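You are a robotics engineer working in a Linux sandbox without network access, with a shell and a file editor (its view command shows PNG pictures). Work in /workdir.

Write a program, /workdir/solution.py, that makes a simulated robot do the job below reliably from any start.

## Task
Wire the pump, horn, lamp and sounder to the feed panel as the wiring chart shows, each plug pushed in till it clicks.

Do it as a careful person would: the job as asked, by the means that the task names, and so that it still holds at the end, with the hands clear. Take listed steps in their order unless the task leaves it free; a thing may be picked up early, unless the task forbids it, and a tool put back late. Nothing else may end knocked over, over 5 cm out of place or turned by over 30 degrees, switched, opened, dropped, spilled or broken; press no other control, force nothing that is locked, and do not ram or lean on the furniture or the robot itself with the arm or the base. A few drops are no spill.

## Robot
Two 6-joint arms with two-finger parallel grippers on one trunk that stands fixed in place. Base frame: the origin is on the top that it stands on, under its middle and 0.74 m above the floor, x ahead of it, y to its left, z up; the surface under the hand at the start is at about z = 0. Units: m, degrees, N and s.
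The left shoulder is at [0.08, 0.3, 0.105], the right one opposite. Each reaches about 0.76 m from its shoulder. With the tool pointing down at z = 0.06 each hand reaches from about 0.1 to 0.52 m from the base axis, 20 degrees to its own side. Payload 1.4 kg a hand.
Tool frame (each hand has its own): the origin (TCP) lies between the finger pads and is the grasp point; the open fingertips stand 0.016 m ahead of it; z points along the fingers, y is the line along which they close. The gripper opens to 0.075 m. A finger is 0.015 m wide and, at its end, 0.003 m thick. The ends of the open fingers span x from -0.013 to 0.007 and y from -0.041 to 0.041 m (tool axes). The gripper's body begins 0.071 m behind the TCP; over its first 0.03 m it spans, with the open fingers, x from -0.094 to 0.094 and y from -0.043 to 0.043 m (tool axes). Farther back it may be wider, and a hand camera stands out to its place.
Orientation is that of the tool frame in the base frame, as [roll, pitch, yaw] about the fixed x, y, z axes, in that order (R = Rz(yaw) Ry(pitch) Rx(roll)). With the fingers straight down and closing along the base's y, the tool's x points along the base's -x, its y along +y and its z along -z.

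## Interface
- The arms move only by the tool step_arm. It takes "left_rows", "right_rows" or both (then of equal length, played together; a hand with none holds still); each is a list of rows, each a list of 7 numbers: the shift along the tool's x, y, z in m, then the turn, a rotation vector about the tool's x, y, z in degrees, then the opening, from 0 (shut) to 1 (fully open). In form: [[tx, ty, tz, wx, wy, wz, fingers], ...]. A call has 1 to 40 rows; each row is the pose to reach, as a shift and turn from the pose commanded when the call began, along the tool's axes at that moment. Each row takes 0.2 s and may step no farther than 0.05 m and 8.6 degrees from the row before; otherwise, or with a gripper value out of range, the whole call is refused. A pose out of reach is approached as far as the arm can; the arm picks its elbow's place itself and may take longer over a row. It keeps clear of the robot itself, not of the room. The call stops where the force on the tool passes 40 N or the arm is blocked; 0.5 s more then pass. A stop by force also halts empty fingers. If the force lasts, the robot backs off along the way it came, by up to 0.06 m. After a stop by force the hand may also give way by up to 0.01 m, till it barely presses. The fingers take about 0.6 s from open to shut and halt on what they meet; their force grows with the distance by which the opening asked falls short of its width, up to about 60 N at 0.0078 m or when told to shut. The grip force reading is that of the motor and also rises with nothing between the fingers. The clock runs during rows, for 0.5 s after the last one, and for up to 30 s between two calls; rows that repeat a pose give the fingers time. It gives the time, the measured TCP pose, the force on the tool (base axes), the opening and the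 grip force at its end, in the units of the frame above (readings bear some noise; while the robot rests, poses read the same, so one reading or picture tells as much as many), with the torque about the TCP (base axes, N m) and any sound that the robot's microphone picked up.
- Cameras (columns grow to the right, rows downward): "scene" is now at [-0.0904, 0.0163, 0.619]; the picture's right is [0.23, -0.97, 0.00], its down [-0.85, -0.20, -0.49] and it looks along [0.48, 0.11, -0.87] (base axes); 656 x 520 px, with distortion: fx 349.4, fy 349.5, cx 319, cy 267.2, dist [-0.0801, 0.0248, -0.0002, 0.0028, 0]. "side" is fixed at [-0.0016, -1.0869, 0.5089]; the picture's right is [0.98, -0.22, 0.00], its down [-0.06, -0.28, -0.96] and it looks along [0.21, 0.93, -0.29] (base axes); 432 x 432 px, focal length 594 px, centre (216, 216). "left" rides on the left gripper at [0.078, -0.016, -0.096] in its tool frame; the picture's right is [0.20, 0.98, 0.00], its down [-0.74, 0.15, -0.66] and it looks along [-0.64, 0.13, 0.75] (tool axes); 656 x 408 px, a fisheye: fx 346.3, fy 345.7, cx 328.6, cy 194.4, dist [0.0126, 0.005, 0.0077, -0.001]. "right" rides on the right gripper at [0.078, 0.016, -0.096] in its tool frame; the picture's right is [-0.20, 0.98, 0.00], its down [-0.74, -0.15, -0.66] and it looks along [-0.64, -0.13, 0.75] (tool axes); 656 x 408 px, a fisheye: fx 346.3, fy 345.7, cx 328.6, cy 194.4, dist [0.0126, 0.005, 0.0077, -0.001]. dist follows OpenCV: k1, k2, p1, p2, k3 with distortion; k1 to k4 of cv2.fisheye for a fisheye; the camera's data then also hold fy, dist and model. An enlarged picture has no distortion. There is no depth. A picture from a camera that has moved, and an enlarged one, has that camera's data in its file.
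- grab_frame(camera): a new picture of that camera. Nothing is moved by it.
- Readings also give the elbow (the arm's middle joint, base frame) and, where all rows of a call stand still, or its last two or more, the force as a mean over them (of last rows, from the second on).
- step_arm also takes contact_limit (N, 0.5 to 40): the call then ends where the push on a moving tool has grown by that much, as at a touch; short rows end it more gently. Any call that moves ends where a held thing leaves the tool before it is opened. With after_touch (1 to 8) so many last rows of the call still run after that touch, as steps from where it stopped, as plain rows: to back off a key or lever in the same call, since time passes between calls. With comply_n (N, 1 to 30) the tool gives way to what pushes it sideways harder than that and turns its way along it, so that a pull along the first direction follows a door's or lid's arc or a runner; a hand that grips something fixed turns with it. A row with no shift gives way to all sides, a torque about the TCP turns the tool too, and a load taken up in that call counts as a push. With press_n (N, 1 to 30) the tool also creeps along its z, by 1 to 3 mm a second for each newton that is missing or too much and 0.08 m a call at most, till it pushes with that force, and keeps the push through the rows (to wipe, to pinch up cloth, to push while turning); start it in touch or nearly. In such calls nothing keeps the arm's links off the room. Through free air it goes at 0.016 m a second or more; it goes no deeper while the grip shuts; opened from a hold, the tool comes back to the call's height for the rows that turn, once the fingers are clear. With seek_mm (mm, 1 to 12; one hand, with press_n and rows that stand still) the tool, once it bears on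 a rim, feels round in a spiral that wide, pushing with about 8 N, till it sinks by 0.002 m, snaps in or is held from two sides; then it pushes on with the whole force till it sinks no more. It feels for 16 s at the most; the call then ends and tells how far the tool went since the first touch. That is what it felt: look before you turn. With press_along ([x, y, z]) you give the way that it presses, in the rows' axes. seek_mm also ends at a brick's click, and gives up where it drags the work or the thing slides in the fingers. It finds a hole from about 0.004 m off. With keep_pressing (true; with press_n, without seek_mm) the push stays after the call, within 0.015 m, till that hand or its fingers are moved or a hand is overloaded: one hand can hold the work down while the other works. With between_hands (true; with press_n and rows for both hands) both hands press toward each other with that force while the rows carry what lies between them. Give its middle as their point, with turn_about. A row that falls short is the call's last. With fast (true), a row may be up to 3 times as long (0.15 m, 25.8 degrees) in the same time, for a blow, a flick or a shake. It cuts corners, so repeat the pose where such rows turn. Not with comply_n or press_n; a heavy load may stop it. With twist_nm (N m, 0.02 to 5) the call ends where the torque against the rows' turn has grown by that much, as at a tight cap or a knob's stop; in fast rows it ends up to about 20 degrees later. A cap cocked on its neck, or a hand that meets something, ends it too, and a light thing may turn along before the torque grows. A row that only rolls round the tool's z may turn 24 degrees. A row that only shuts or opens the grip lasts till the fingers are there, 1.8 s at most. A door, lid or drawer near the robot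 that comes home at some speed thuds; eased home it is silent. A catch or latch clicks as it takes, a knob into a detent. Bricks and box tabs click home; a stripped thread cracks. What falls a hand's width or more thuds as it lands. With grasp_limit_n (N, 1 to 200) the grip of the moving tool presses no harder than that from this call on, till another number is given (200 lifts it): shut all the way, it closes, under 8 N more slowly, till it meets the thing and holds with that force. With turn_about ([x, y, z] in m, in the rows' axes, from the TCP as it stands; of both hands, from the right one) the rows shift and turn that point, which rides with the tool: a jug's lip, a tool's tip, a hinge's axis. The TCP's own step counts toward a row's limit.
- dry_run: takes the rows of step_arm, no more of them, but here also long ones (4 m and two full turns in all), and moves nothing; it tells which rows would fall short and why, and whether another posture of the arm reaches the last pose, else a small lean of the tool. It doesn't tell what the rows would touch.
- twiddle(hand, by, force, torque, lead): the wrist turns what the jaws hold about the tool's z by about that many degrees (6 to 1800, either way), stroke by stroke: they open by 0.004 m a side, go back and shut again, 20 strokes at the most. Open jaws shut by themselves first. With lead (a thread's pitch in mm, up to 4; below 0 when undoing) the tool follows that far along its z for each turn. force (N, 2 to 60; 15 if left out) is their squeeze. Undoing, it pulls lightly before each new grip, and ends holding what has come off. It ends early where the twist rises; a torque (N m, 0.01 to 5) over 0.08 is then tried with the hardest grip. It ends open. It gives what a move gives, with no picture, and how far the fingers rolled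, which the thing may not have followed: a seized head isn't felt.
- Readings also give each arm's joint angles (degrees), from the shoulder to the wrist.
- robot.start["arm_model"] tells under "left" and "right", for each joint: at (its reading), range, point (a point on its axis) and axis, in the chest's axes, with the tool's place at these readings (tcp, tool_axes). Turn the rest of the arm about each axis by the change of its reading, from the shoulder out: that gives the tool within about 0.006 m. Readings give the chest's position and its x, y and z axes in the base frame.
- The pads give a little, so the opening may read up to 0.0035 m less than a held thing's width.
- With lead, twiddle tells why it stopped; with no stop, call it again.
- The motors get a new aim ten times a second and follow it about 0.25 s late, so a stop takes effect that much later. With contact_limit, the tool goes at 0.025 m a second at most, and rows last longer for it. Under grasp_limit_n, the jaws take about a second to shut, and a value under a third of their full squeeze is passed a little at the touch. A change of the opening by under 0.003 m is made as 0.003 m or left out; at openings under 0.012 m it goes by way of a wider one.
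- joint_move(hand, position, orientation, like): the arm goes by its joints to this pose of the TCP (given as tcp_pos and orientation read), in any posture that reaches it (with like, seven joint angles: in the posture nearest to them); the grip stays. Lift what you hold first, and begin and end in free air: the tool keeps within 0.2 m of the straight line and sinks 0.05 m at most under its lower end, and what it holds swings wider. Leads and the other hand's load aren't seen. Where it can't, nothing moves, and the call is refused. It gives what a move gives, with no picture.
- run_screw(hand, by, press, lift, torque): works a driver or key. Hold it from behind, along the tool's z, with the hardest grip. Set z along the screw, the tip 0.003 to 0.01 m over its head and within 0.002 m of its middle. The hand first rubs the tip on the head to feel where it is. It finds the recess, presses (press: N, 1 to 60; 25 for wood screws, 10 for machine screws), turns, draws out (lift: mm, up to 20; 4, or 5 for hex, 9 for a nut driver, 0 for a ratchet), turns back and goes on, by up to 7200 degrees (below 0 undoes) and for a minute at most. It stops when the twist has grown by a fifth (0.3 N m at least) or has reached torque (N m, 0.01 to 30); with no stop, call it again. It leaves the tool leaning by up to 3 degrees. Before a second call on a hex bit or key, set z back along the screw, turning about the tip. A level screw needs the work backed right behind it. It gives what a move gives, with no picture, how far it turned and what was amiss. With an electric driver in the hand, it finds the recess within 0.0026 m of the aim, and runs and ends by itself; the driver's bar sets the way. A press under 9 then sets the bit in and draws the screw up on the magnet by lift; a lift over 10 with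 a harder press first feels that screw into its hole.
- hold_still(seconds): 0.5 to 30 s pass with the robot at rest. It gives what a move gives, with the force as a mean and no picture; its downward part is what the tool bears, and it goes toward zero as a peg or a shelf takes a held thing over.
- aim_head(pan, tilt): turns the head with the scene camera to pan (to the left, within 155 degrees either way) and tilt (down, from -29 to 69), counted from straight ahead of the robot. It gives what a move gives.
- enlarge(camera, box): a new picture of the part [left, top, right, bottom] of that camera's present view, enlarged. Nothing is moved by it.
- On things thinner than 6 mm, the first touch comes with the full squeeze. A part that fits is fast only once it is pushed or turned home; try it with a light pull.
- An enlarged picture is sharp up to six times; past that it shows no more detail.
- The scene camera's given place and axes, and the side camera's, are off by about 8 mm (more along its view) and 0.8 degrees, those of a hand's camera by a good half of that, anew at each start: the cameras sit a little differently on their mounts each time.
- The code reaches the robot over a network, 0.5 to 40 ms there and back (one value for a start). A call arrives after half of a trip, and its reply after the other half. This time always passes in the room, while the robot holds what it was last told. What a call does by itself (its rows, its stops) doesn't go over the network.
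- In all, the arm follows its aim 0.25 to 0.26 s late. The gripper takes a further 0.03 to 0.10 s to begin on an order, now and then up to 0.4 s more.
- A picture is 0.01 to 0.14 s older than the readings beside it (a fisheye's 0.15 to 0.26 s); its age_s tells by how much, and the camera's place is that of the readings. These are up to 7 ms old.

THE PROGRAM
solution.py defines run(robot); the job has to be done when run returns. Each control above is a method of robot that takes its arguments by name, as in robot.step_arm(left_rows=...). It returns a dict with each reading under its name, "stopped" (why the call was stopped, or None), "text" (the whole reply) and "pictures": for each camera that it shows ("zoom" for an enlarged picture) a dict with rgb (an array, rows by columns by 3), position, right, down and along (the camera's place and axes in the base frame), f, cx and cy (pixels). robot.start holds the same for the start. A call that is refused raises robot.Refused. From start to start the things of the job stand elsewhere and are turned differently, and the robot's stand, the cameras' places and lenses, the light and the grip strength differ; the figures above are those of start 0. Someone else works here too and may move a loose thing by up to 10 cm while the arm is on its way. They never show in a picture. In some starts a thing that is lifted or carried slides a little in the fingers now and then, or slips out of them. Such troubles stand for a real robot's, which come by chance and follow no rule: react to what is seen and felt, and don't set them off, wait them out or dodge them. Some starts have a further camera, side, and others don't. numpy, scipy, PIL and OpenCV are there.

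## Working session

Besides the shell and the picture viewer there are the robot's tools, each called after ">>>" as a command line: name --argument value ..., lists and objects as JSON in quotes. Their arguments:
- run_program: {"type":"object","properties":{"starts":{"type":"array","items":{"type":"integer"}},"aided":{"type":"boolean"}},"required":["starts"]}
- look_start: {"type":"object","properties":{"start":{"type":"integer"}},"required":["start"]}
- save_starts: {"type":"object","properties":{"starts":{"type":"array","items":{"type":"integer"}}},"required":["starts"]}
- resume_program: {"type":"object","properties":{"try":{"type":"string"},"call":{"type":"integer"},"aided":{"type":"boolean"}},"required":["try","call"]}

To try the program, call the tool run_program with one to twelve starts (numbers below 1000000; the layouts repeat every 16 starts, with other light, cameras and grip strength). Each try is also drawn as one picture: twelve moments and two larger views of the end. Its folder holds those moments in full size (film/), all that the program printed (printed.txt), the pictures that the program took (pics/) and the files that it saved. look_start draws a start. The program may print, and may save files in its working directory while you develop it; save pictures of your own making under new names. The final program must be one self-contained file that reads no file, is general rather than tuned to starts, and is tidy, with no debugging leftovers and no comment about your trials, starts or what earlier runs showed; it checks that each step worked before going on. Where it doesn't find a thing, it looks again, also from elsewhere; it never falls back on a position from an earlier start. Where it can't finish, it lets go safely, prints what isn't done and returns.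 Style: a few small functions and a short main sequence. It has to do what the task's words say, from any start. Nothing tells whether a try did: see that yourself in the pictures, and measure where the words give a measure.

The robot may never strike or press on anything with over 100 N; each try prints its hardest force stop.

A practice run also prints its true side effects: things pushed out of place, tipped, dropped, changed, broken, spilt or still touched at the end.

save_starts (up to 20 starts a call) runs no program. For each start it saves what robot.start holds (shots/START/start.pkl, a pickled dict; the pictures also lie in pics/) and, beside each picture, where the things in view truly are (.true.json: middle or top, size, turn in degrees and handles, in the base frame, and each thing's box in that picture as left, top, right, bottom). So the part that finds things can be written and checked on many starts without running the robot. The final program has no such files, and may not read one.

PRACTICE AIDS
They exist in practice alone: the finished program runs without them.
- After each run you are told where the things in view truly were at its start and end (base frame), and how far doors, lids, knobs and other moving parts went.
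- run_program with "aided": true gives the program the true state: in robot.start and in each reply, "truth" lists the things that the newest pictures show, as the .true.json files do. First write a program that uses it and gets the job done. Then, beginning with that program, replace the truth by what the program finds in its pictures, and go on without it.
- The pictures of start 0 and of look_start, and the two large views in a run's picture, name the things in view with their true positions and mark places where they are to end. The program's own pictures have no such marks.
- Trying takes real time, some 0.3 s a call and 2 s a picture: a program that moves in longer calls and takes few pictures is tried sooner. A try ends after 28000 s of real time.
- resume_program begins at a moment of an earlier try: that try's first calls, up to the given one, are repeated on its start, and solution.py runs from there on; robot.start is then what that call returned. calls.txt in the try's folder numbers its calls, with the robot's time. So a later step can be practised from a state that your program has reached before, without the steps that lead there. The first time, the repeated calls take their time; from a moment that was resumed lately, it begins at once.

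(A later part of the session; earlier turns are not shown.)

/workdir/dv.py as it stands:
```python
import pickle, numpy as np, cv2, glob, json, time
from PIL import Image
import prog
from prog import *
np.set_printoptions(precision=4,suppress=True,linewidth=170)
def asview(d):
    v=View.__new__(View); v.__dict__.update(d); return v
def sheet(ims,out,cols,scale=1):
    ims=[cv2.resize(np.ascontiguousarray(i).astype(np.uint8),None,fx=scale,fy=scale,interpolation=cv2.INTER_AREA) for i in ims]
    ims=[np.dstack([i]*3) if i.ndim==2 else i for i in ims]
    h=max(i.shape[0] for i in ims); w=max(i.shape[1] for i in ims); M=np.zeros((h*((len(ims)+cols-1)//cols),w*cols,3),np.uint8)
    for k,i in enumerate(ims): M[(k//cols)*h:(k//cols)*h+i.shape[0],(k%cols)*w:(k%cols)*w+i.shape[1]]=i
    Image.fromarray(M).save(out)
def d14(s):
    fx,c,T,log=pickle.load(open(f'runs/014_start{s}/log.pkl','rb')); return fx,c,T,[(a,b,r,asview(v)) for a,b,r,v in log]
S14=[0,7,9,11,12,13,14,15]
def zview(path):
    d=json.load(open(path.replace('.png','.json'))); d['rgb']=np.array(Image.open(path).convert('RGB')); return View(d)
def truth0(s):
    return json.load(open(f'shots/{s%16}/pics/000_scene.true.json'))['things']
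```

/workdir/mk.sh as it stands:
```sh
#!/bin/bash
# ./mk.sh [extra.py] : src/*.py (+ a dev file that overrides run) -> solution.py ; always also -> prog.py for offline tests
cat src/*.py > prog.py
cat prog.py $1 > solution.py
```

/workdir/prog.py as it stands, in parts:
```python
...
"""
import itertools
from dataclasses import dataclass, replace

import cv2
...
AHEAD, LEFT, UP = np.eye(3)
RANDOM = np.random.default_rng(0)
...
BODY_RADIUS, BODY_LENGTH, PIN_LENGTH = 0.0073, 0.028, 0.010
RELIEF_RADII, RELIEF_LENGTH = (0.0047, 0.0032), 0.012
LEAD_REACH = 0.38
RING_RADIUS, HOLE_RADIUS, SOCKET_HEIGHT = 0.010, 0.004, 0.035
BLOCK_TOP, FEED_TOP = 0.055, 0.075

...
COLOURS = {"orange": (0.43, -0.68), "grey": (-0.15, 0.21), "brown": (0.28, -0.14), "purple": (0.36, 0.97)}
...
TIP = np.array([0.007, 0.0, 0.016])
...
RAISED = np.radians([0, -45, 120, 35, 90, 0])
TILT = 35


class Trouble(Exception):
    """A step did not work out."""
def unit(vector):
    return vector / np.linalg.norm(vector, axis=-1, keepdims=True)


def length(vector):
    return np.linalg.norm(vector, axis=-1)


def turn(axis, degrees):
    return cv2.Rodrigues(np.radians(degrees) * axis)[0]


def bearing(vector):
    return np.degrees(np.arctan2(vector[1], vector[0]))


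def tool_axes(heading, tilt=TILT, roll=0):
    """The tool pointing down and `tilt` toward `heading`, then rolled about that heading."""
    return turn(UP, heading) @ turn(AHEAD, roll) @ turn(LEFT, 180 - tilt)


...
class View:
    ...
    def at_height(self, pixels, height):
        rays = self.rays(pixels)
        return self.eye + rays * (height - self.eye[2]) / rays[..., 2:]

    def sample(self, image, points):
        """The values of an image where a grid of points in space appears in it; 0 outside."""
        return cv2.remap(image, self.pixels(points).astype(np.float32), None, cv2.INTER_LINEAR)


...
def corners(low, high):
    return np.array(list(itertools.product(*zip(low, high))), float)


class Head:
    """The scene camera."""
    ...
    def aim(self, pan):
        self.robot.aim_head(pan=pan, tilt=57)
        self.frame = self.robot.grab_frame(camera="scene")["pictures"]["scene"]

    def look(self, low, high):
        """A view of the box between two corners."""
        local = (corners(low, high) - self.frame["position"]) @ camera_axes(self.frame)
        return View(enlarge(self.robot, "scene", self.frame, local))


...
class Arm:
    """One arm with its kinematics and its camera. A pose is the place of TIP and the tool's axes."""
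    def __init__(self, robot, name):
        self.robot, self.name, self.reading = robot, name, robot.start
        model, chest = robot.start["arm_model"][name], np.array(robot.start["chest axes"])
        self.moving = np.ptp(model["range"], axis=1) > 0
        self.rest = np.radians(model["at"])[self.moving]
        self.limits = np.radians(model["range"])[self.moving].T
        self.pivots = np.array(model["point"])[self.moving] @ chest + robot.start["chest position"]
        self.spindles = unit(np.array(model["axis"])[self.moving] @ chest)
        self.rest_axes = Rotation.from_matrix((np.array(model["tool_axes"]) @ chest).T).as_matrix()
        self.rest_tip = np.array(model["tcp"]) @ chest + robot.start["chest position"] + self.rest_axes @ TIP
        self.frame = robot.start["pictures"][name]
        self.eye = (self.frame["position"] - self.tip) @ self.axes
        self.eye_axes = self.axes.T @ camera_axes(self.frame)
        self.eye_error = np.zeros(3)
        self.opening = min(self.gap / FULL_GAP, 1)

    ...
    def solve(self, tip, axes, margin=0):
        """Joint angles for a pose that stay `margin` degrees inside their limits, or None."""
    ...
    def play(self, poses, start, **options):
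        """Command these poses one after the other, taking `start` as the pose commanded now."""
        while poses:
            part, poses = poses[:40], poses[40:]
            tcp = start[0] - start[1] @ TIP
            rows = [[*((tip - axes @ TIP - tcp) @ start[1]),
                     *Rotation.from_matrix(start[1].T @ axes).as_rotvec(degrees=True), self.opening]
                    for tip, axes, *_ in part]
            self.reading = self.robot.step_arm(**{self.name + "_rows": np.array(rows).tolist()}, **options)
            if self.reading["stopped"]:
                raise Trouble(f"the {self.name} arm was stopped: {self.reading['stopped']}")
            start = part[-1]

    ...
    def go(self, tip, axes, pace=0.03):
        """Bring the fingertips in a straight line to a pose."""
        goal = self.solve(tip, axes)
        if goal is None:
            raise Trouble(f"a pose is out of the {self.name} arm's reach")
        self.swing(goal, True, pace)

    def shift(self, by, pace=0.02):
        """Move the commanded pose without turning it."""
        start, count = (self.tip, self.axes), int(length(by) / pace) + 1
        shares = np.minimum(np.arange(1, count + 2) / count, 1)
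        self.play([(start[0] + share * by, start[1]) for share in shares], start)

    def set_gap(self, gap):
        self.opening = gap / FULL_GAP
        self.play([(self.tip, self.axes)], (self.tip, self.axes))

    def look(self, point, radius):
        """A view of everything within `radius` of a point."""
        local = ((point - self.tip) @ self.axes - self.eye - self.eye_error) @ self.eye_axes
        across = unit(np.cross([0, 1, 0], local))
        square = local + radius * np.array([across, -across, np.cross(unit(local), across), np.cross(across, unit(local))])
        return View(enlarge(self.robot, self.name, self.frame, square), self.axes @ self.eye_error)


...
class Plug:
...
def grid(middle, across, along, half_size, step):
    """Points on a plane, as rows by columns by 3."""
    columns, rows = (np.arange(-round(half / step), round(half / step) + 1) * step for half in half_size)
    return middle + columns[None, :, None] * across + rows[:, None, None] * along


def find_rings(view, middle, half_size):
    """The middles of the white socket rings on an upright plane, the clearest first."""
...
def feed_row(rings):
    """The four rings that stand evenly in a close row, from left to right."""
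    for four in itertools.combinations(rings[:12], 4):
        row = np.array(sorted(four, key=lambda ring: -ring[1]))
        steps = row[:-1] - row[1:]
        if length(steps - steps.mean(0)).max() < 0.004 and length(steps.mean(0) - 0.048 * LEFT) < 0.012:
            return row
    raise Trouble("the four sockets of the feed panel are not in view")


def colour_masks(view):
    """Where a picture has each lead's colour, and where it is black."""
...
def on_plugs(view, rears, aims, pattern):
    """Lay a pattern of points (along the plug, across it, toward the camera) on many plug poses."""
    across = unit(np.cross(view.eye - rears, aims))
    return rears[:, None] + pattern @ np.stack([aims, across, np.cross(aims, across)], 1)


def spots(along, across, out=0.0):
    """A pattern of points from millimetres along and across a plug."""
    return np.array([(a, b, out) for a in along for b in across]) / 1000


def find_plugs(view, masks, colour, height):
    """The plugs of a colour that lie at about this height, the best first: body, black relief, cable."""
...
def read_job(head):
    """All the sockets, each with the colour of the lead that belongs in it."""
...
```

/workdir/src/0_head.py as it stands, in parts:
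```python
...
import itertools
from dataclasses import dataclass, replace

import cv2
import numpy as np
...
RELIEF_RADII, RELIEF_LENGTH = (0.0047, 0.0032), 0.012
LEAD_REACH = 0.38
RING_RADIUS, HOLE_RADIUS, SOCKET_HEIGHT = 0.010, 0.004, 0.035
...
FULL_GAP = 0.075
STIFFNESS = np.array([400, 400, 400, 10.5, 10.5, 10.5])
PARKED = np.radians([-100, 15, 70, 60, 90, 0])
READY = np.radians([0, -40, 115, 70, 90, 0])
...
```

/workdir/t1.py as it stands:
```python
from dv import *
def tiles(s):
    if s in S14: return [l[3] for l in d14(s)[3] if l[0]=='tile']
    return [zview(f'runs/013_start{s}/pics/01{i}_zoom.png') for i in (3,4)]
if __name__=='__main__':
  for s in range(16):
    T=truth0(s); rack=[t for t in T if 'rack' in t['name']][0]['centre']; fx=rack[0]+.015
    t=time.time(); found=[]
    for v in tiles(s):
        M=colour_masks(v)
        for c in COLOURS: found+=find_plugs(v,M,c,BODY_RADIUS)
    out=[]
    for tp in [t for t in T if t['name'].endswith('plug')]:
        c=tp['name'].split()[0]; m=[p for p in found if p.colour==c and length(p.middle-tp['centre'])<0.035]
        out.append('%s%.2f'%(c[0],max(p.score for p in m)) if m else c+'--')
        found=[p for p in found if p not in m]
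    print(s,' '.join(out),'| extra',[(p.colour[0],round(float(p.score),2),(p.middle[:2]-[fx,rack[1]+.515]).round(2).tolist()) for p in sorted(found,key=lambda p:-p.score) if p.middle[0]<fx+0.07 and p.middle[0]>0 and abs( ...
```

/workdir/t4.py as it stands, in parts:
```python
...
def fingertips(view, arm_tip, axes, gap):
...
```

View /workdir/pics/a.png

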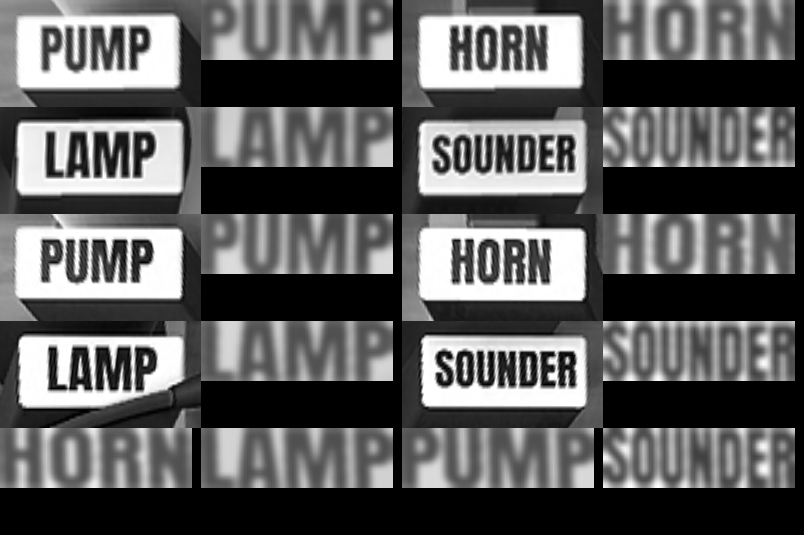

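```bash
cd /workdir
cat > src/5_fit.py <<'E'
# ---------------------------------------------------------------- measuring from close by

def search(score, size):
    """The point near 0, in units of its uncertainty, that scores best in ever sharper pictures."""
    trials = RANDOM.normal(size=(2000, size))
    for blur in np.repeat((0.001, 0.0005, 0.00025), 5):
        values = score(trials, blur) - 0.004 * (trials ** 2).sum(1)
        best = trials[np.argsort(-values)[:40]]
        scatter = RANDOM.multivariate_normal(np.zeros(size), 0.5 * np.cov(best.T) + (50 * blur) ** 2 * np.eye(size), 440)
        trials = np.r_[best, np.tile(best, (11, 1)) + scatter]
    return best[:10].mean(0), values.max()


def slopes(image, sigma):
    """How much each channel steps up across an edge, to the right and downward."""
    smooth = cv2.GaussianBlur(np.log(np.float32(image) + 12), (0, 0), max(sigma, 0.8))
    return [cv2.Sobel(smooth, -1, *order, scale=0.31 * max(sigma, 0.8)) for order in ((1, 0), (0, 1))]


def edge_steps(view, slope, strokes):
    """The steps in a picture across and along short strokes in space; two points in a row make a stroke."""
    pixels = np.float32(view.pixels(strokes))
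    along = unit(pixels[:, 1::2] - pixels[:, ::2])[..., None]
    right, down = (np.atleast_3d(cv2.remap(part, (pixels[:, 1::2] + pixels[:, ::2]) / 2, None, cv2.INTER_LINEAR))
                   for part in slope)
    return right * along[:, :, 1] - down * along[:, :, 0], right * along[:, :, 0] + down * along[:, :, 1]


def arc(along, radius, angles):
    """Strokes round a plug's axis; angle 0 faces the camera."""
    ends = np.radians(np.add.outer(angles, (-3, 3)).ravel())
    return np.c_[np.full(len(ends), along), radius * np.sin(ends), radius * np.cos(ends)]


def flanks(alongs, radii):
    """Strokes down both sides of a body of revolution."""
    shares = np.add.outer(np.linspace(0.15, 0.85, 6), (-0.02, 0.02)).ravel()
    along, radius = np.interp(shares, (0, 1), alongs), np.interp(shares, (0, 1), radii)
    return np.concatenate([np.c_[along, side * 0.99 * radius, 0.14 * radius] for side in (-1, 1)])


def fit_plug(view, guess, shifts, sway, mask=None):
    """Fit a plug's outline near a guess. `shifts` and `sway` are how far its place and aim may be off."""
    behind = (guess.rear - view.eye) @ guess.aim > 0
    outline = np.concatenate([
        arc(0, BODY_RADIUS, np.arange(-126, 127, 9) if behind else np.arange(-75, 76, 15)),
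        arc(BODY_LENGTH, BODY_RADIUS, np.arange(-72, 73, 8)),
        arc(0, RELIEF_RADII[0], np.arange(-100, 101, 10) if behind else []),
        flanks((0, BODY_LENGTH), (BODY_RADIUS, BODY_RADIUS)),
        flanks((0, -RELIEF_LENGTH), RELIEF_RADII)])
    scale = view.focal / length(guess.rear - view.eye)
    pictures = {}

    def poses(trials):
        return guess.rear + trials[:, :3] @ shifts, unit(guess.aim + trials[:, 3:] @ sway)

    def score(trials, blur):
        if blur not in pictures:
            pictures[blur] = slopes(view.rgb, blur * scale)
        across, along = edge_steps(view, pictures[blur], on_plugs(view, *poses(trials), outline))
        value = np.tanh(np.maximum(length(across) - length(along), 0) / 0.5).mean(1)
        if mask is not None:
            inside, outside = (view.sample(mask, on_plugs(view, *poses(trials), spots(range(2, 27, 6), sides))).mean(1)
                               for sides in ((-6, -4, 4, 6), (-9, 9)))
            value += 0.3 * (inside - outside - 1)
        return value

    best, value = search(score, 5)
    rears, aims = poses(best[None])
    return Plug(guess.colour, rears[0], aims[0], value)


def fit_ring(view, guess, inward, across, deep):
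    """The middle of a socket's ring, which may be partly hidden, and how much of its outline was seen."""
    side = unit(np.cross(UP, inward))
    frame = np.array([inward, side, np.cross(inward, side)])
    outline = np.r_[arc(0, RING_RADIUS, np.arange(0, 360, 6)), arc(0, HOLE_RADIUS, np.arange(0, 360, 12))[::-1]] @ frame
    shifts = np.array([deep * unit(guess - view.eye), across * frame[1], across * frame[2]])
    scale = view.focal / length(guess - view.eye)
    pictures = {}

    def score(trials, blur):
        if blur not in pictures:
            pictures[blur] = slopes(view.rgb.min(2), blur * scale)
        steps, along = edge_steps(view, pictures[blur], (guess + trials @ shifts)[:, None] + outline)
        return np.tanh(np.maximum(steps - 2 * abs(along), 0) / 0.6).mean((1, 2))

    best, value = search(score, 3)
    return guess + best @ shifts, value


def find_fingertips(view, axes):
    """The pixels of the two fingertips, seen dark against the wall."""
    brightness = cv2.GaussianBlur(view.rgb.max(2), (0, 0), 1)
    dark = np.uint8(brightness < 0.6 * np.median(brightness[:len(brightness) // 3]))
    _, labels, stats, _ = cv2.connectedComponentsWithStats(cv2.morphologyEx(dark, cv2.MORPH_OPEN, np.ones((3, 3))))
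    fingers = [index for index in np.argsort(-stats[:, 4]) if index and stats[index, [1, 3]].sum() == len(dark)][:2]
    if len(fingers) < 2:
        raise Trouble("the fingertips are not in view")
    tips = []
    for index in sorted(fingers, key=lambda index: stats[index, 0]):
        pixels = np.argwhere(labels == index)[:, ::-1]
        reach = pixels @ unit(axes[:, 2] @ view.axes[:, :2])
        tips.append(pixels[reach > reach.max() - 3].mean(0))
    return np.array(tips)


def calibrate_camera(arm):
    """Find where the hand's camera truly sits, from how it sees the fingertips."""
    arm.opening = 0.8
    for swivel in (0, -20, 20):
        arm.swing(RAISED + np.radians([swivel, 0, 0, 0, 0, 0]))
        view = arm.look(arm.tip, 0.05)
        tips = arm.tip + np.outer((-1, 1), arm.axes[:, 1]) * (arm.gap / 2 + 0.0015)
        with suppress(Trouble):
            seen = find_fingertips(view, arm.axes)
            fit = least_squares(lambda error: (view.pixels(tips - arm.axes @ error) - seen).ravel(), np.zeros(3))
            if abs(fit.fun).max() < 6 and length(fit.x) < 0.025:
                arm.eye_error = fit.x
                return
    raise Trouble(f"the {arm.name} camera does not find the fingertips")


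def calibrate_reach(arm, sockets):
    """Find how the arm's own coordinates differ from the head camera's, from the feed panel's sockets."""
    middle = np.mean([socket.place for socket in sockets if socket.feed], 0)
    side = np.sign(arm.pivots[0, 1])
    for back, aside in ((0.11, 0.05), (0.09, 0.09), (0.12, 0.02)):
        with suppress(Trouble):
            arm.go(middle + (-back, side * aside, 0.095), tool_axes(0, 30))
            view = arm.look(middle, 0.13)
            row = feed_row(find_rings(view, middle, (0.14, 0.06)))
            scale = 3 * FEED_PITCH / length(row[0] - row[-1])
            arm.offset = view.eye + scale * (row.mean(0) - view.eye) - middle
            return
    raise Trouble(f"the {arm.name} camera does not find the feed panel")


E
cat > src/6_plan.py <<'E'
# ---------------------------------------------------------------- planning

class Bench:
    """One survey by the head camera: the loose plugs, the cables and the fixed obstacles."""

    def __init__(self, head, sockets):
        self.sockets = sockets
        self.middle = np.mean([socket.place for socket in sockets if socket.feed], 0)
        self.boxes = obstacles(sockets, self.middle)
        self.views = [head.look((0.03, y - 0.31, 0), (self.middle[0] + 0.04, y + 0.31, 0.06))
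                      for y in self.middle[1] + np.array([0.26, -0.26])]
        self.masks = [colour_masks(view) for view in self.views]
        self.plugs = [plug for colour in COLOURS for plug in self.loose_plugs(colour)]

    def empty_sockets(self, colour):
        return [socket for socket in self.sockets if socket.colour == colour and not socket.seated]

    def loose_plugs(self, colour):
        seated = [socket.place - AHEAD * BODY_LENGTH / 2 for socket in self.sockets if socket.seated]
        found = []
        for view, masks in zip(self.views, self.masks) if self.empty_sockets(colour) else ():
            for plug in find_plugs(view, masks, colour, BODY_RADIUS):
                spot = view.pixels(plug.middle)
                if any(length(view.at_height(spot, SOCKET_HEIGHT) - place) < 0.012 for place in seated):
                    continue
                if plug.middle[0] > self.middle[0] + 0.015:
                    plug = replace(plug, rear=view.at_height(view.pixels(plug.rear), BLOCK_TOP + BODY_RADIUS))
                if plug.score > 0.55 and 0 < plug.middle[0] < self.middle[0] + 0.03:
                    found.append(plug)
        plugs = []
        for plug in sorted(found, key=lambda plug: -plug.score):
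            if all(length(plug.middle - other.middle) > 0.025 for other in plugs):
                plugs.append(plug)
        return plugs[:len(self.empty_sockets(colour))]

    def clutter(self, points, colour):
        """The share of these points on which a lead of another colour lies."""
        covered = [view.sample(masks[other], points) for view, masks in zip(self.views, self.masks)
                   for other in COLOURS if other != colour]
        return np.max(covered, 0).mean()

    def clearance(self, points):
        """The least distance from these points to an obstacle; negative inside one."""
        beyond = np.maximum(self.boxes[:, None, 0] - points, points - self.boxes[:, None, 1])
        return (length(np.maximum(beyond, 0)) + np.minimum(beyond.max(2), 0)).min()


def obstacles(sockets, middle):
    """Boxes, as two corners each, round the panel, the chart, the devices, the seated plugs and the robot."""
    boxes = [middle + np.array([(0, -0.105, -0.1), (0.065, 0.105, FEED_TOP - SOCKET_HEIGHT)]),
             middle + np.array([(0.11, -0.28, -0.1), (0.25, 0.28, 0.27)]),
             [(-0.05, -0.05, -0.1), (0.045, 0.05, 0.7)]]
    boxes += [[(0.0, y - 0.045, -0.1), (0.105, y + 0.045, 0.14)] for y in (-0.3, 0.3)]
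    for socket in sockets:
        if not socket.feed:
            boxes.append(socket.place + np.array([(0, -0.025, -0.1), (0.022, 0.025, BLOCK_TOP - SOCKET_HEIGHT)]))
            boxes.append(socket.place + np.array([(0.025, -0.042, -0.1), (0.1, 0.042, 0.085)]))
        if socket.seated:
            boxes.append(socket.place + np.array([(-0.06, -0.007, -0.012), (0, 0.007, 0.007)]))
    return np.array(boxes)


def hand_points(arm):
    """Points on the outside of the hand with its fingers ready to grip, from TIP in the tool's axes."""
    half = OPEN_GAP / 2
    rungs = [[(back, half + thick, z), (front, half + thick, z)] for back, front, thick, z in (
        (0.007, -0.004, 0.003, 0.016), (0.007, -0.027, 0.008, -0.01), (0.007, -0.045, 0.014, -0.029),
        (0.007, -0.09, 0.022, -0.055), (0.03, -0.094, 0.033, -0.07), (0.04, -0.094, 0.033, -0.11), (0.04, -0.04, 0.03, -0.2))]
    side = np.concatenate([np.linspace(*np.linspace(low, high, 4, axis=1), 6).reshape(-1, 3)
                           for low, high in zip(rungs, rungs[1:])])
    return np.r_[side - TIP, side * (1, -1, 1) - TIP, arm.eye + corners([-0.014] * 3, [0.014] * 3)]


@dataclass
class Grasp:
    """How a hand takes a plug: how far along it, and how the tool is swivelled, tilted and rolled against it."""
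    arm: Arm
    along: float
    swivel: float
    tilt: float
    roll: float

    def pose(self, plug):
        heading = bearing(plug.aim) + self.swivel
        depth = min(GRIP_DEPTH, BODY_RADIUS - 0.009 * np.sin(np.radians(abs(self.roll))))
        tip = plug.rear + self.along * plug.aim - depth * turn(UP, heading) @ turn(AHEAD, self.roll) @ UP
        return tip, tool_axes(heading, self.tilt, self.roll)

    def above(self, plug, height):
        """The pose from which the hand looks at the plug and comes down on it."""
        tip, axes = self.pose(plug)
        return tip + height * unit(0.6 * UP - axes[:, 2]), axes

    def cost(self, plug, bench):
        """How awkward this grasp is; infinite where it is out of reach or the hand would not fit."""
        tip, axes = self.pose(plug)
        hand = hand_points(self.arm) @ axes.T
        room = bench.clearance(tip + hand)
        high = self.above(plug, HOVER)[0]
        if room < 0.001 or bench.clearance(high + hand) < 0.01:
            return np.inf
        if any(self.arm.solve(place + self.arm.offset, axes, 6) is None for place in (tip, high)):
            return np.inf
        forward = unit(np.cross(axes[:, 1], UP))
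        under = grid(tip + 0.003 * forward, forward, np.cross(UP, forward), (0.009, OPEN_GAP / 2 + 0.004), 0.002)
        return (8 * bench.clutter(under + 0.003 * UP, plug.colour) + 200 * max(0.012 - room, 0)
                + abs(self.roll) / 15 + abs((self.swivel + 90) % 180 - 90) / 25)


def socket_roll(arm, socket):
    """The least roll of the tool with which this arm can push a plug into a socket, or None."""
    for roll in (0, 10, -10):
        places = (socket.place + arm.offset + shift for shift in ((-0.015, 0, -0.007), (-0.07, 0, 0.04)))
        if all(arm.solve(place, tool_axes(0, TILT, roll), 5) is not None for place in places):
            return roll
    return None


def cheapest(grasps, plug, bench):
    return min(((grasp.cost(plug, bench), grasp) for grasp in grasps), key=lambda pair: pair[0], default=(np.inf, None))


def plugging_grasps(arms, socket, swivels=(0, 10, -10, 20, -20), rolls=(0, 8, -8)):
    return [Grasp(arm, GRIP_ALONG, swivel, TILT, roll) for arm in arms if socket_roll(arm, socket) is not None
            for swivel in swivels for roll in rolls]


def moving_grasps(arms):
    return [Grasp(arm, along, swivel, tilt, roll) for arm in arms for along in (0.004, 0.011, 0.018)
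            for swivel in (0, 180) for tilt in (10, 25, 40) for roll in (0, 12, -12, 22, -22)]


def free_place(plug, grasp, socket, arms, bench):
    """A clear place near the plug where this grasp can lay it and from where it can be plugged in."""
    anchors = [other.place for other in bench.sockets if other.colour == plug.colour and other.seated]
    options = [(x, y, swing) for x in np.arange(0.16, bench.middle[0] - 0.07, 0.02)
               for y in plug.rear[1] + np.arange(-0.24, 0.25, 0.03) for swing in range(-150, 181, 30)]
    for x, y, swing in sorted(options, key=lambda o: np.hypot(o[0] - plug.rear[0], o[1] - plug.rear[1]) + abs(o[2]) / 700):
        laid = replace(plug, rear=np.array([x, y, BODY_RADIUS]), aim=turn(UP, bearing(plug.aim) + swing) @ AHEAD)
        if (length(laid.rear - plug.rear) > 0.03 and abs(y - bench.middle[1]) < 0.38
                and all(length(laid.rear - anchor) < LEAD_REACH for anchor in anchors)
                and bench.clutter(grid(laid.middle, AHEAD, LEFT, (0.028, 0.028), 0.002), plug.colour) < 0.01
                and grasp.cost(laid, bench) < np.inf
                and cheapest(plugging_grasps(arms, socket, (0,), (0,)), laid, bench)[0] < 0.5):
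            return laid
    return None


E
python - <<'E'
s=open('src/0_head.py').read()
s=s.replace("import itertools\n","import itertools\nfrom contextlib import suppress\n")
s=s.replace("BLOCK_TOP, FEED_TOP = 0.055, 0.075","BLOCK_TOP, FEED_TOP, FEED_PITCH = 0.055, 0.075, 0.048")
s=s.replace("TILT = 35\n","""
# The grip for plugging in: tilted so that the fingers clear the blocks, near the rear end of the body.
TILT, GRIP_ALONG, GRIP_DEPTH = 35, 0.0035, 0.0065
OPEN_GAP, HOVER = 0.026, 0.1
""")
open('src/0_head.py','w').write(s)
s=open('src/3_find.py').read().replace("0.048 * LEFT","FEED_PITCH * LEFT"); open('src/3_find.py','w').write(s)
s=open('src/2_arm.py').read().replace("        self.eye_error = np.zeros(3)\n","        self.eye_error, self.offset, self.heard = np.zeros(3), np.zeros(3), \"\"\n")
s=s.replace('''            if self.reading["stopped"]:''','''            self.heard += "".join(line for line in self.reading["text"].splitlines() if "heard" in line)
            if self.reading["stopped"]:''')
s=s.replace('''    def set_gap(self''','''    def settle(self, goal, within=0.0006):
        """Shift until the readings put the fingertips at `goal`: the joints' friction makes them lag."""
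        for gain in (1, 0.8, 0.8, 0.8, 0.8):
            if length(goal - self.tip) > within:
                self.shift(gain * (goal - self.tip))

    def set_gap(self''')
open('src/2_arm.py','w').write(s)
E
./mk.sh; cat > t5.py <<'E'
from dv import *
def draw(v,p,im=None):
    im=v.rgb.copy() if im is None else im
    o=np.concatenate([arc(0,BODY_RADIUS,np.arange(-126,127,9)),arc(BODY_LENGTH,BODY_RADIUS,np.arange(-72,73,8)),arc(0,RELIEF_RADII[0],np.arange(-100,101,10)),flanks((0,BODY_LENGTH),(BODY_RADIUS,)*2),flanks((0,-RELIEF_LENGTH),RELIEF_RADII)])
    for a,b in v.pixels(on_plugs(v,p.rear[None],p.aim[None],o))[0].reshape(-1,2,2): cv2.line(im,tuple((a*8).astype(int)),tuple((b*8).astype(int)),(0,255,0),1,cv2.LINE_AA,3)
    cv2.drawMarker(im,tuple(v.pixels(p.point).astype(int)),(255,255,0),0,12); return im
def drawring(v,c,im):
    for r in (RING_RADIUS,HOLE_RADIUS):
        for a,b in v.pixels(c+arc(0,r,np.arange(0,360,12))).reshape(-1,2,2): cv2.line(im,tuple((a*8).astype(int)),tuple((b*8).astype(int)),(255,0,0),1,cv2.LINE_AA,3)
    return im
if __name__=='__main__':
    ims=[]
    for n in (14,22,24,26,29,31):
        v=zview(f'runs/007_start0/pics/0{n}_zoom.png')
        E=np.array([[0.20,0.98,0.00],[-0.74,0.15,-0.66],[-0.64,0.13,0.75]]).T; A=v.axes@Rotation.from_matrix(E).as_matrix().T
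        tip=v.eye+A@(TIP-[0.078,-0.016,-0.096]); F=A@turn(LEFT,180-35).T
        g=Plug('purple',tip+F@[-0.0035,0,0.0065],F[:,0]); t=time.time()
        p=fit_plug(v,g,F.T*np.array([[0.006],[0.003],[0.003]]),F.T[1:]*0.06)
        im=draw(v,p); s=''
        if n>14:
            c,val=fit_ring(v,p.point+0.02*AHEAD,AHEAD,0.006,0.015); drawring(v,c,im); s=f'{(c-p.point)*1e3} {val:.2f} {c}'
        print(n,(p.rear-tip)@F*1e3,np.degrees(p.aim@F)[1:],'%.2f %.1fs'%(p.score,time.time()-t),s); ims.append(im[200:,100:550])
    sheet(ims,'pics/a.png',3,1)
E
python t5.py
```

```text
14 [-6.3723  0.9553  5.5955] [ 5.0865 -1.2426] 0.46 0.2s 
22 [-5.0933  1.0607  5.1282] [ 3.5004 -4.4294] 0.62 0.3s [35.6561 -4.1473  9.7298] 0.36 [0.4319 0.044  0.036 ]
24 [-5.3153  1.1093  5.2196] [ 3.2745 -4.5941] 0.64 0.4s [34.0583  2.622   5.6454] 0.48 [0.4343 0.0462 0.0341]
26 [-0.0509  2.0194  3.3111] [ 2.1842 -3.    ] 0.62 0.4s [26.9869 -2.7038  8.1824] 0.34 [0.4306 0.0453 0.0356]
29 [-4.7824  1.2578  4.9276] [ 2.9642 -3.479 ] 0.68 0.4s [12.3253  0.0888  1.4933] 0.24 [0.4387 0.0484 0.0326]
31 [-5.302   1.1062  5.2298] [ 3.0972 -3.7488] 0.67 0.4s [14.8217 -3.3951  8.3087] 0.31 [0.4368 0.0475 0.0339]
```

View /workdir/pics/a.png

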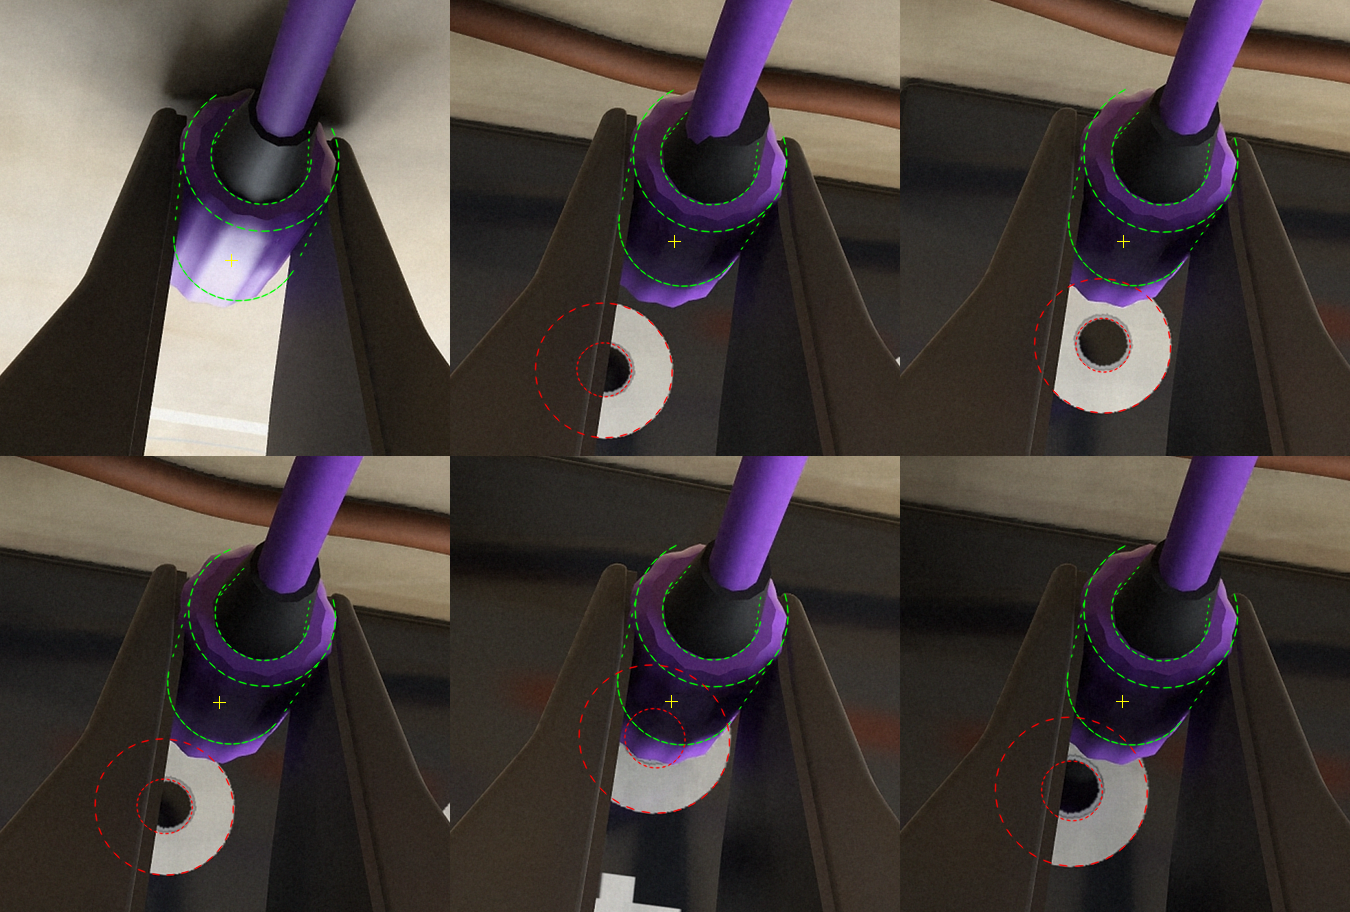

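```bash
cd /workdir && python - <<'E'
s=open('src/5_fit.py').read()
i=s.index('def flanks'); j=s.index('def fit_ring')
s=s[:i]+'''def flanks(alongs, radii, angle):
    """Strokes down both sides of a cylinder or cone."""
    shares = np.add.outer(np.linspace(0.15, 0.85, 6), (-0.02, 0.02)).ravel()
    along, radius = np.interp(shares, (0, 1), alongs), np.interp(shares, (0, 1), radii)
    return np.concatenate([np.c_[along, radius * np.sin(side), radius * np.cos(side)] for side in np.radians((angle, -angle))])


def plug_outline(view, plug):
    """The strokes of a plug's outline as this camera sees it."""
    behind = (plug.rear - view.eye) @ plug.aim
    aside = length(np.cross(plug.rear - view.eye, plug.aim))
    taper = (RELIEF_RADII[0] - RELIEF_RADII[1]) / RELIEF_LENGTH
    body, relief = np.degrees(np.arccos(np.clip(np.array([BODY_RADIUS, RELIEF_RADII[0] - taper * behind]) / aside, -1, 1)))
    return np.concatenate([
        arc(0, BODY_RADIUS, np.arange(-126, 127, 9) if behind > 0 else np.arange(-75, 76, 15)),
        arc(BODY_LENGTH, BODY_RADIUS, np.arange(-60, 61, 6)),
        arc(0, RELIEF_RADII[0], np.arange(-100, 101, 10) if behind > 0 else []),
        arc(-RELIEF_LENGTH, CABLE_RADIUS, np.arange(-75, 76, 15)),
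        flanks((0, BODY_LENGTH), (BODY_RADIUS, BODY_RADIUS), body),
        flanks((0, -RELIEF_LENGTH), RELIEF_RADII, relief)])


def fit_plug(view, guess, shifts, sway):
    """Fit a plug's outline near a guess. `shifts` and `sway` are how far its place and aim may be off."""
    outline, mask = plug_outline(view, guess), colour_masks(view)[guess.colour]
    inside = np.r_[spots(range(2, 27, 6), (-5.5, -4, 4, 5.5), 3), arc(BODY_LENGTH, BODY_RADIUS - 0.0008, range(-50, 51, 20))]
    outside = np.r_[spots(range(2, 27, 6), (-9, 9)), arc(BODY_LENGTH, BODY_RADIUS + 0.0012, range(-50, 51, 10))]
    scale = view.focal / length(guess.rear - view.eye)
    slope = cache(lambda blur: slopes(view.rgb, blur * scale))

    def poses(trials):
        return guess.rear + trials[:, :3] @ shifts, unit(guess.aim + trials[:, 3:] @ sway)

    def score(trials, blur):
        across, along = edge_steps(view, slope(blur), on_plugs(view, *poses(trials), outline))
        filled, spilled = (view.sample(mask, on_plugs(view, *poses(trials), part)).mean(1) for part in (inside, outside))
        return np.tanh(np.maximum(length(across) - length(along), 0) / 0.5).mean(1) + 0.25 * (filled - spilled)

    best, value = search(score, 5)
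    rears, aims = poses(best[None])
    return Plug(guess.colour, rears[0], aims[0], value)


'''+s[j:]
s=s.replace('''    pictures = {}

    def score(trials, blur):
        if blur not in pictures:
            pictures[blur] = slopes(view.rgb.min(2), blur * scale)
        steps, along = edge_steps(view, pictures[blur],''','''    slope = cache(lambda blur: slopes(view.rgb.min(2), blur * scale))

    def score(trials, blur):
        steps, along = edge_steps(view, slope(blur),''')
open('src/5_fit.py','w').write(s)
s=open('src/0_head.py').read()
s=s.replace("from dataclasses import dataclass, replace\n","from dataclasses import dataclass, replace\nfrom functools import cache\n").replace("LEAD_REACH = 0.38","CABLE_RADIUS, LEAD_REACH = 0.0025, 0.38")
open('src/0_head.py','w').write(s)
s=open('t5.py').read()
i=s.index("    o=np.concatenate"); j=s.index("    for a,b in v.pixels(on_plugs")
s=s[:i]+"    o=plug_outline(v,p)\n"+s[j:]
open('t5.py','w').write(s)
E
cat > src/7_act.py <<'E'
# ---------------------------------------------------------------- handling a plug

def sight_plug(arm, expected, window):
    """Find a plug on the bench with the hand's camera, within `window` of where it is expected."""
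    view = arm.look(expected.middle, window + 0.03)
    sight = unit(expected.middle - view.eye)
    found = [plug for plug in find_plugs(view, colour_masks(view), expected.colour, expected.middle[2])
             if length(np.cross(plug.middle - expected.middle, sight)) < window and plug.aim @ expected.aim > 0.7]
    if not found:
        raise Trouble(f"the {expected.colour} plug is not where it was seen")
    return measure_plug(view, found[0], 0.012)


def measure_plug(view, guess, deep):
    sight, across = unit(guess.middle - view.eye), unit(np.cross(UP, guess.aim))
    shifts = np.array([deep * sight, 0.003 * across, 0.003 * np.cross(sight, across)])
    plug = fit_plug(view, guess, shifts, np.array([0.1 * across, 0.06 * UP]))
    if plug.score < 0.35:
        raise Trouble(f"the {guess.colour} plug cannot be made out")
    return plug


def pick_up(grasp, plug):
    """Come down on a plug in steps, looking at it anew each time, and grip it. Gives its pose in the hand."""
    arm = grasp.arm
    plug = replace(plug, rear=plug.rear + arm.offset)
    arm.opening = OPEN_GAP / FULL_GAP
    arm.swing(READY)
    arm.go(*grasp.above(plug, HOVER))
    plug = sight_plug(arm, plug, 0.035)
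    arm.go(*grasp.above(plug, 0.04))
    plug = measure_plug(arm.look(plug.middle, 0.035), plug, 0.006)
    for height in (0.018, 0):
        goal = grasp.pose(plug)[0] + height * unit(grasp.above(plug, 1)[0] - plug.rear)
        arm.settle(goal, 0.001)
        plug = measure_plug(arm.look(plug.middle, 0.03), plug, 0.004)
    arm.settle(grasp.pose(plug)[0], 0.002)
    held = in_hand(arm, plug)
    arm.set_gap(0)
    if not holding(arm):
        raise Trouble(f"the fingers did not close on the {plug.colour} plug alone")
    return replace(held, rear=held.rear * (1, 0, 1), aim=unit(held.aim * (1, 0, 1)))


def holding(arm):
    return abs(arm.gap - GRIPPED_GAP) < 0.002


def in_hand(arm, plug):
    return replace(plug, rear=(plug.rear - arm.tip) @ arm.axes, aim=plug.aim @ arm.axes)


def in_room(arm, held):
    return replace(held, rear=arm.tip + arm.axes @ held.rear, aim=arm.axes @ held.aim)


def measure_held(arm, view, held):
    """The plug's pose in the hand, in which it may have slid."""
    guess = in_room(arm, held)
    across = arm.axes[:, 1]
    upward = np.cross(guess.aim, across)
    shifts = np.array([0.004 * guess.aim, 0.0007 * across, 0.002 * upward])
    plug = fit_plug(view, guess, shifts, np.array([0.015 * across, 0.05 * upward]))
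    if plug.score < 0.35 or not holding(arm):
        raise Trouble(f"the {held.colour} plug has slipped")
    return in_hand(arm, plug)


def pose_before(held, ring, roll, back, up=0.0):
    """The hand's pose that points the held plug at a socket, its pin this far before it and above it."""
    axes = turn(AHEAD, roll) @ tool_axes(0, np.degrees(np.arctan2(held.aim[2], -held.aim[0])) * -1 + 2 * 0 if 0 else 0)
    aim = axes @ held.aim
    axes = Rotation.align_vectors([AHEAD], [aim])[0].as_matrix() @ axes
    return ring - back * AHEAD + up * UP - axes @ held.point, axes


def line_up(arm, held, ring, roll):
    """Bring the pin to just before the hole, by looking at the plug and the socket's ring together."""
    arm.go(*pose_before(held, ring, roll, 0.035, 0.04), pace=0.02)
    view = arm.look((ring + arm.tip) / 2, 0.04)
    held = measure_held(arm, view, held)
    ring, seen = fit_ring(view, ring, AHEAD, 0.008, 0.008)
    if seen < 0.25:
        raise Trouble("the socket's ring is not in view")
    arm.go(*pose_before(held, ring, roll, 0.03), pace=0.015)
    for back, across in ((0.022, 0.003), (0.012, 0.0015)):
        arm.settle(ring - back * AHEAD - arm.axes @ held.point)
        view = arm.look(in_room(arm, held).middle, 0.028)
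        held = measure_held(arm, view, held)
        ring, seen = fit_ring(view, ring, AHEAD, across, 0.003)
        if seen < 0.1:
            raise Trouble("the socket's ring is not in view")
    arm.settle(ring - 0.006 * AHEAD - arm.axes @ held.point)
    return held, ring


def push_home(arm, held, ring):
    """Put the pin in the hole and push straight and ever harder; tells whether it clicked."""
    for depth in (-0.003, 0, 0.002, 0.004):
        goal = ring + depth * AHEAD - arm.axes @ held.point
        arm.shift((goal - arm.tip) * (1, 0.7, 0.7) if depth <= 0 else 0.002 * AHEAD)
        if depth == 0:
            line = goal, arm.axes
    arm.heard = ""
    aim = arm.joints
    for force in np.arange(3, 22.6, 1.5):
        advance = (arm.tip - line[0]) @ AHEAD + 0.0007
        straight = arm.solve(line[0] + advance * AHEAD, line[1])
        leaning = straight + arm.forward(straight)[2][:3].T @ (force * AHEAD) / STIFFNESS
        arm.play([arm.forward((aim + leaning) / 2)] + [arm.forward(leaning)] * 2, arm.forward(aim))
        aim = leaning
        if "snap" in arm.heard or "click" in arm.heard:
            break
    arm.play([arm.forward(aim + share * (arm.joints - aim)) for share in np.linspace(0, 1, 8)], arm.forward(aim))
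    return "snap" in arm.heard or "click" in arm.heard


def plug_in(grasp, plug, socket):
    """Take a plug from the bench and seat it in its socket."""
    arm = grasp.arm
    held = pick_up(grasp, plug)
    arm.shift(0.05 * UP - 0.015 * AHEAD, 0.015)
    ring, roll = socket.place + arm.offset, socket_roll(arm, socket)
    for _ in range(3):
        held, ring = line_up(arm, held, ring, roll)
        if push_home(arm, held, ring):
            socket.seated = True
            arm.set_gap(OPEN_GAP)
            arm.shift(0.06 * UP - 0.025 * AHEAD)
            return
        arm.shift(-0.025 * AHEAD, 0.008)
    raise Trouble(f"the {plug.colour} plug did not click into {socket.name}")


E
python - <<'E'
s=open('/workdir/src/7_act.py').read()
i=s.index("    axes = turn(AHEAD, roll) @ tool_axes(0, np.deg"); j=s.index("    return ring - back")
s=s[:i]+'''    axes = tool_axes(0, TILT, roll)
    axes = Rotation.align_vectors([AHEAD], [axes @ held.aim])[0].as_matrix() @ axes
'''+s[j:]
open('/workdir/src/7_act.py','w').write(s)
s=open('/workdir/src/0_head.py').read().replace("OPEN_GAP, HOVER = 0.026, 0.1","OPEN_GAP, GRIPPED_GAP, HOVER = 0.026, 0.0135, 0.1"); open('/workdir/src/0_head.py','w').write(s)
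E
cat > devlog.py <<'E'

# ================= dev logging (not part of the final program)
import pickle, traceback
np.set_printoptions(precision=1,suppress=True,linewidth=200)
LOG=[]; LAST={}; OUT=open('dev.txt','w')
def note(*a): print(*a,file=OUT,flush=True)
def vd(v):
    d=dict(v.__dict__); d['rgb']=cv2.imencode('.png',d['rgb'])[1]; return d
def true_plug(col,near):
    T=[t for t in LAST.get('truth') or [] if t['name']==col+' plug']
    return min(T,key=lambda t:length(np.array(t['centre'])-near)) if T else None
class Spy:
    def __init__(s,r): s.r=r; s.start=r.start; s.Refused=r.Refused; s.n=0
    def __getattr__(s,k):
        def f(**kw):
            r=getattr(s.r,k)(**kw); s.n+=1; LAST['n']=s.n; LAST['truth']=r.get('truth',LAST.get('truth')); LAST['r']={a:b for a,b in r.items() if a!='pictures'}
            h=[l for l in r['text'].splitlines() if 'heard' in l]
            if h or r.get('stopped'): note('   #',s.n,h,r.get('stopped'))
            if k=='step_arm': LOG.append(('step',s.n,kw,{a:b for a,b in r.items() if a not in('pictures','text')}))
            return r
        return f
_fp,_fr=fit_plug,fit_ring
def fit_plug(view,guess,shifts,sway):
    p=_fp(view,guess,shifts,sway); t=true_plug(guess.colour,p.middle)
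    LOG.append(('plug',LAST['n'],vd(view),guess.__dict__,shifts,sway,p.__dict__,t,LAST['r']))
    note('  fit',LAST['n'],guess.colour,'%.2f'%p.score,'moved',(p.rear-guess.rear)*1e3,'hd %.1f pitch %.1f'%(bearing(p.aim),np.degrees(np.arcsin(p.aim[2]))),
         *(('| est-true',(p.rear+0.013*p.aim-t['centre'])*1e3,t['yaw'],t['tilt']) if t else ()))
    return p
def fit_ring(view,guess,inward,across,deep):
    c,v=_fr(view,guess,inward,across,deep); LOG.append(('ring',LAST['n'],vd(view),guess,across,deep,c,v))
    note('  ring',LAST['n'],'%.2f'%v,'moved',(c-guess)*1e3,'at',c*1e3); return c,v
def save(): pickle.dump(LOG,open('log.pkl','wb'))
E
cat > d2.py <<'E'
def run(robot):
    robot=Spy(robot)
    try:
        head=Head(robot); arms=[Arm(robot,n) for n in ('left','right')]
        for a in arms:
            a.shift(np.array([-0.04,0,0.01])); calibrate_camera(a); a.swing(READY); a.swing(PARKED)
        sockets=read_job(head); note([(s.name,s.colour,s.place*1e3) for s in sockets])
        for a in arms:
            a.swing(READY); calibrate_reach(a,sockets); a.swing(READY); a.swing(PARKED); note(a.name,a.eye_error*1e3,a.offset*1e3)
        for k in range(10):
            b=Bench(head,sockets); opts=[]
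            for s in sockets:
                E=b.empty_sockets(s.colour); P=[p for p in b.plugs if p.colour==s.colour]
                if s.seated or not P or (s.feed and len(E)==2): continue
                p=min(P,key=lambda p:length(p.middle-s.place)); c,g=cheapest(plugging_grasps(arms,s),p,b); opts.append((c,g,p,s))
            note('options',[(o[3].colour,o[3].feed,round(float(o[0]),1)) for o in opts])
            if not opts: break
            c,g,p,s=min(opts,key=lambda o:o[0])
            if c==np.inf: break
            note('DO',LAST['n'],s.name,s.colour,g.arm.name,g.swivel,g.roll,p.middle*1e3,'%.0f'%bearing(p.aim))
            try: plug_in(g,p,s); print('ok',s.name)
            except Trouble as e:
                print(e); note('TROUBLE',e); g.arm.set_gap(OPEN_GAP); g.arm.shift(0.06*UP-0.02*AHEAD)
            g.arm.swing(READY); g.arm.swing(PARKED)
    except Exception: traceback.print_exc()
    save()
E
cat devlog.py d2.py > d2all.py; ./mk.sh d2all.py; python t5.py
```

```text
14 [-3.1996  1.3953  4.5871] [2.8744 0.5394] 0.67 0.3s 
22 [-1.335   1.6629  4.0149] [2.7938 0.9182] 0.82 0.5s [31.6929 -4.2336  7.3691] 0.37 [0.4318 0.044  0.0361]
24 [-0.4783  2.0375  3.6142] [1.5816 2.1696] 0.85 0.4s [29.2237  2.8557  2.6988] 0.49 [0.4344 0.0462 0.034 ]
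26 [1.3506 2.2775 2.9514] [1.9196 1.7032] 0.88 0.4s [24.8027 -2.8774  5.5986] 0.35 [0.4299 0.0452 0.0358]
29 [-3.7895  1.3483  4.842 ] [2.9539 0.6805] 0.82 0.4s [11.828   0.1186 -1.3272] 0.24 [0.4392 0.0485 0.0325]
31 [-0.795   1.9669  3.637 ] [1.767  1.7296] 0.85 0.4s [13.8615 -2.7607  5.3758] 0.28 [0.4405 0.0481 0.033 ]
```

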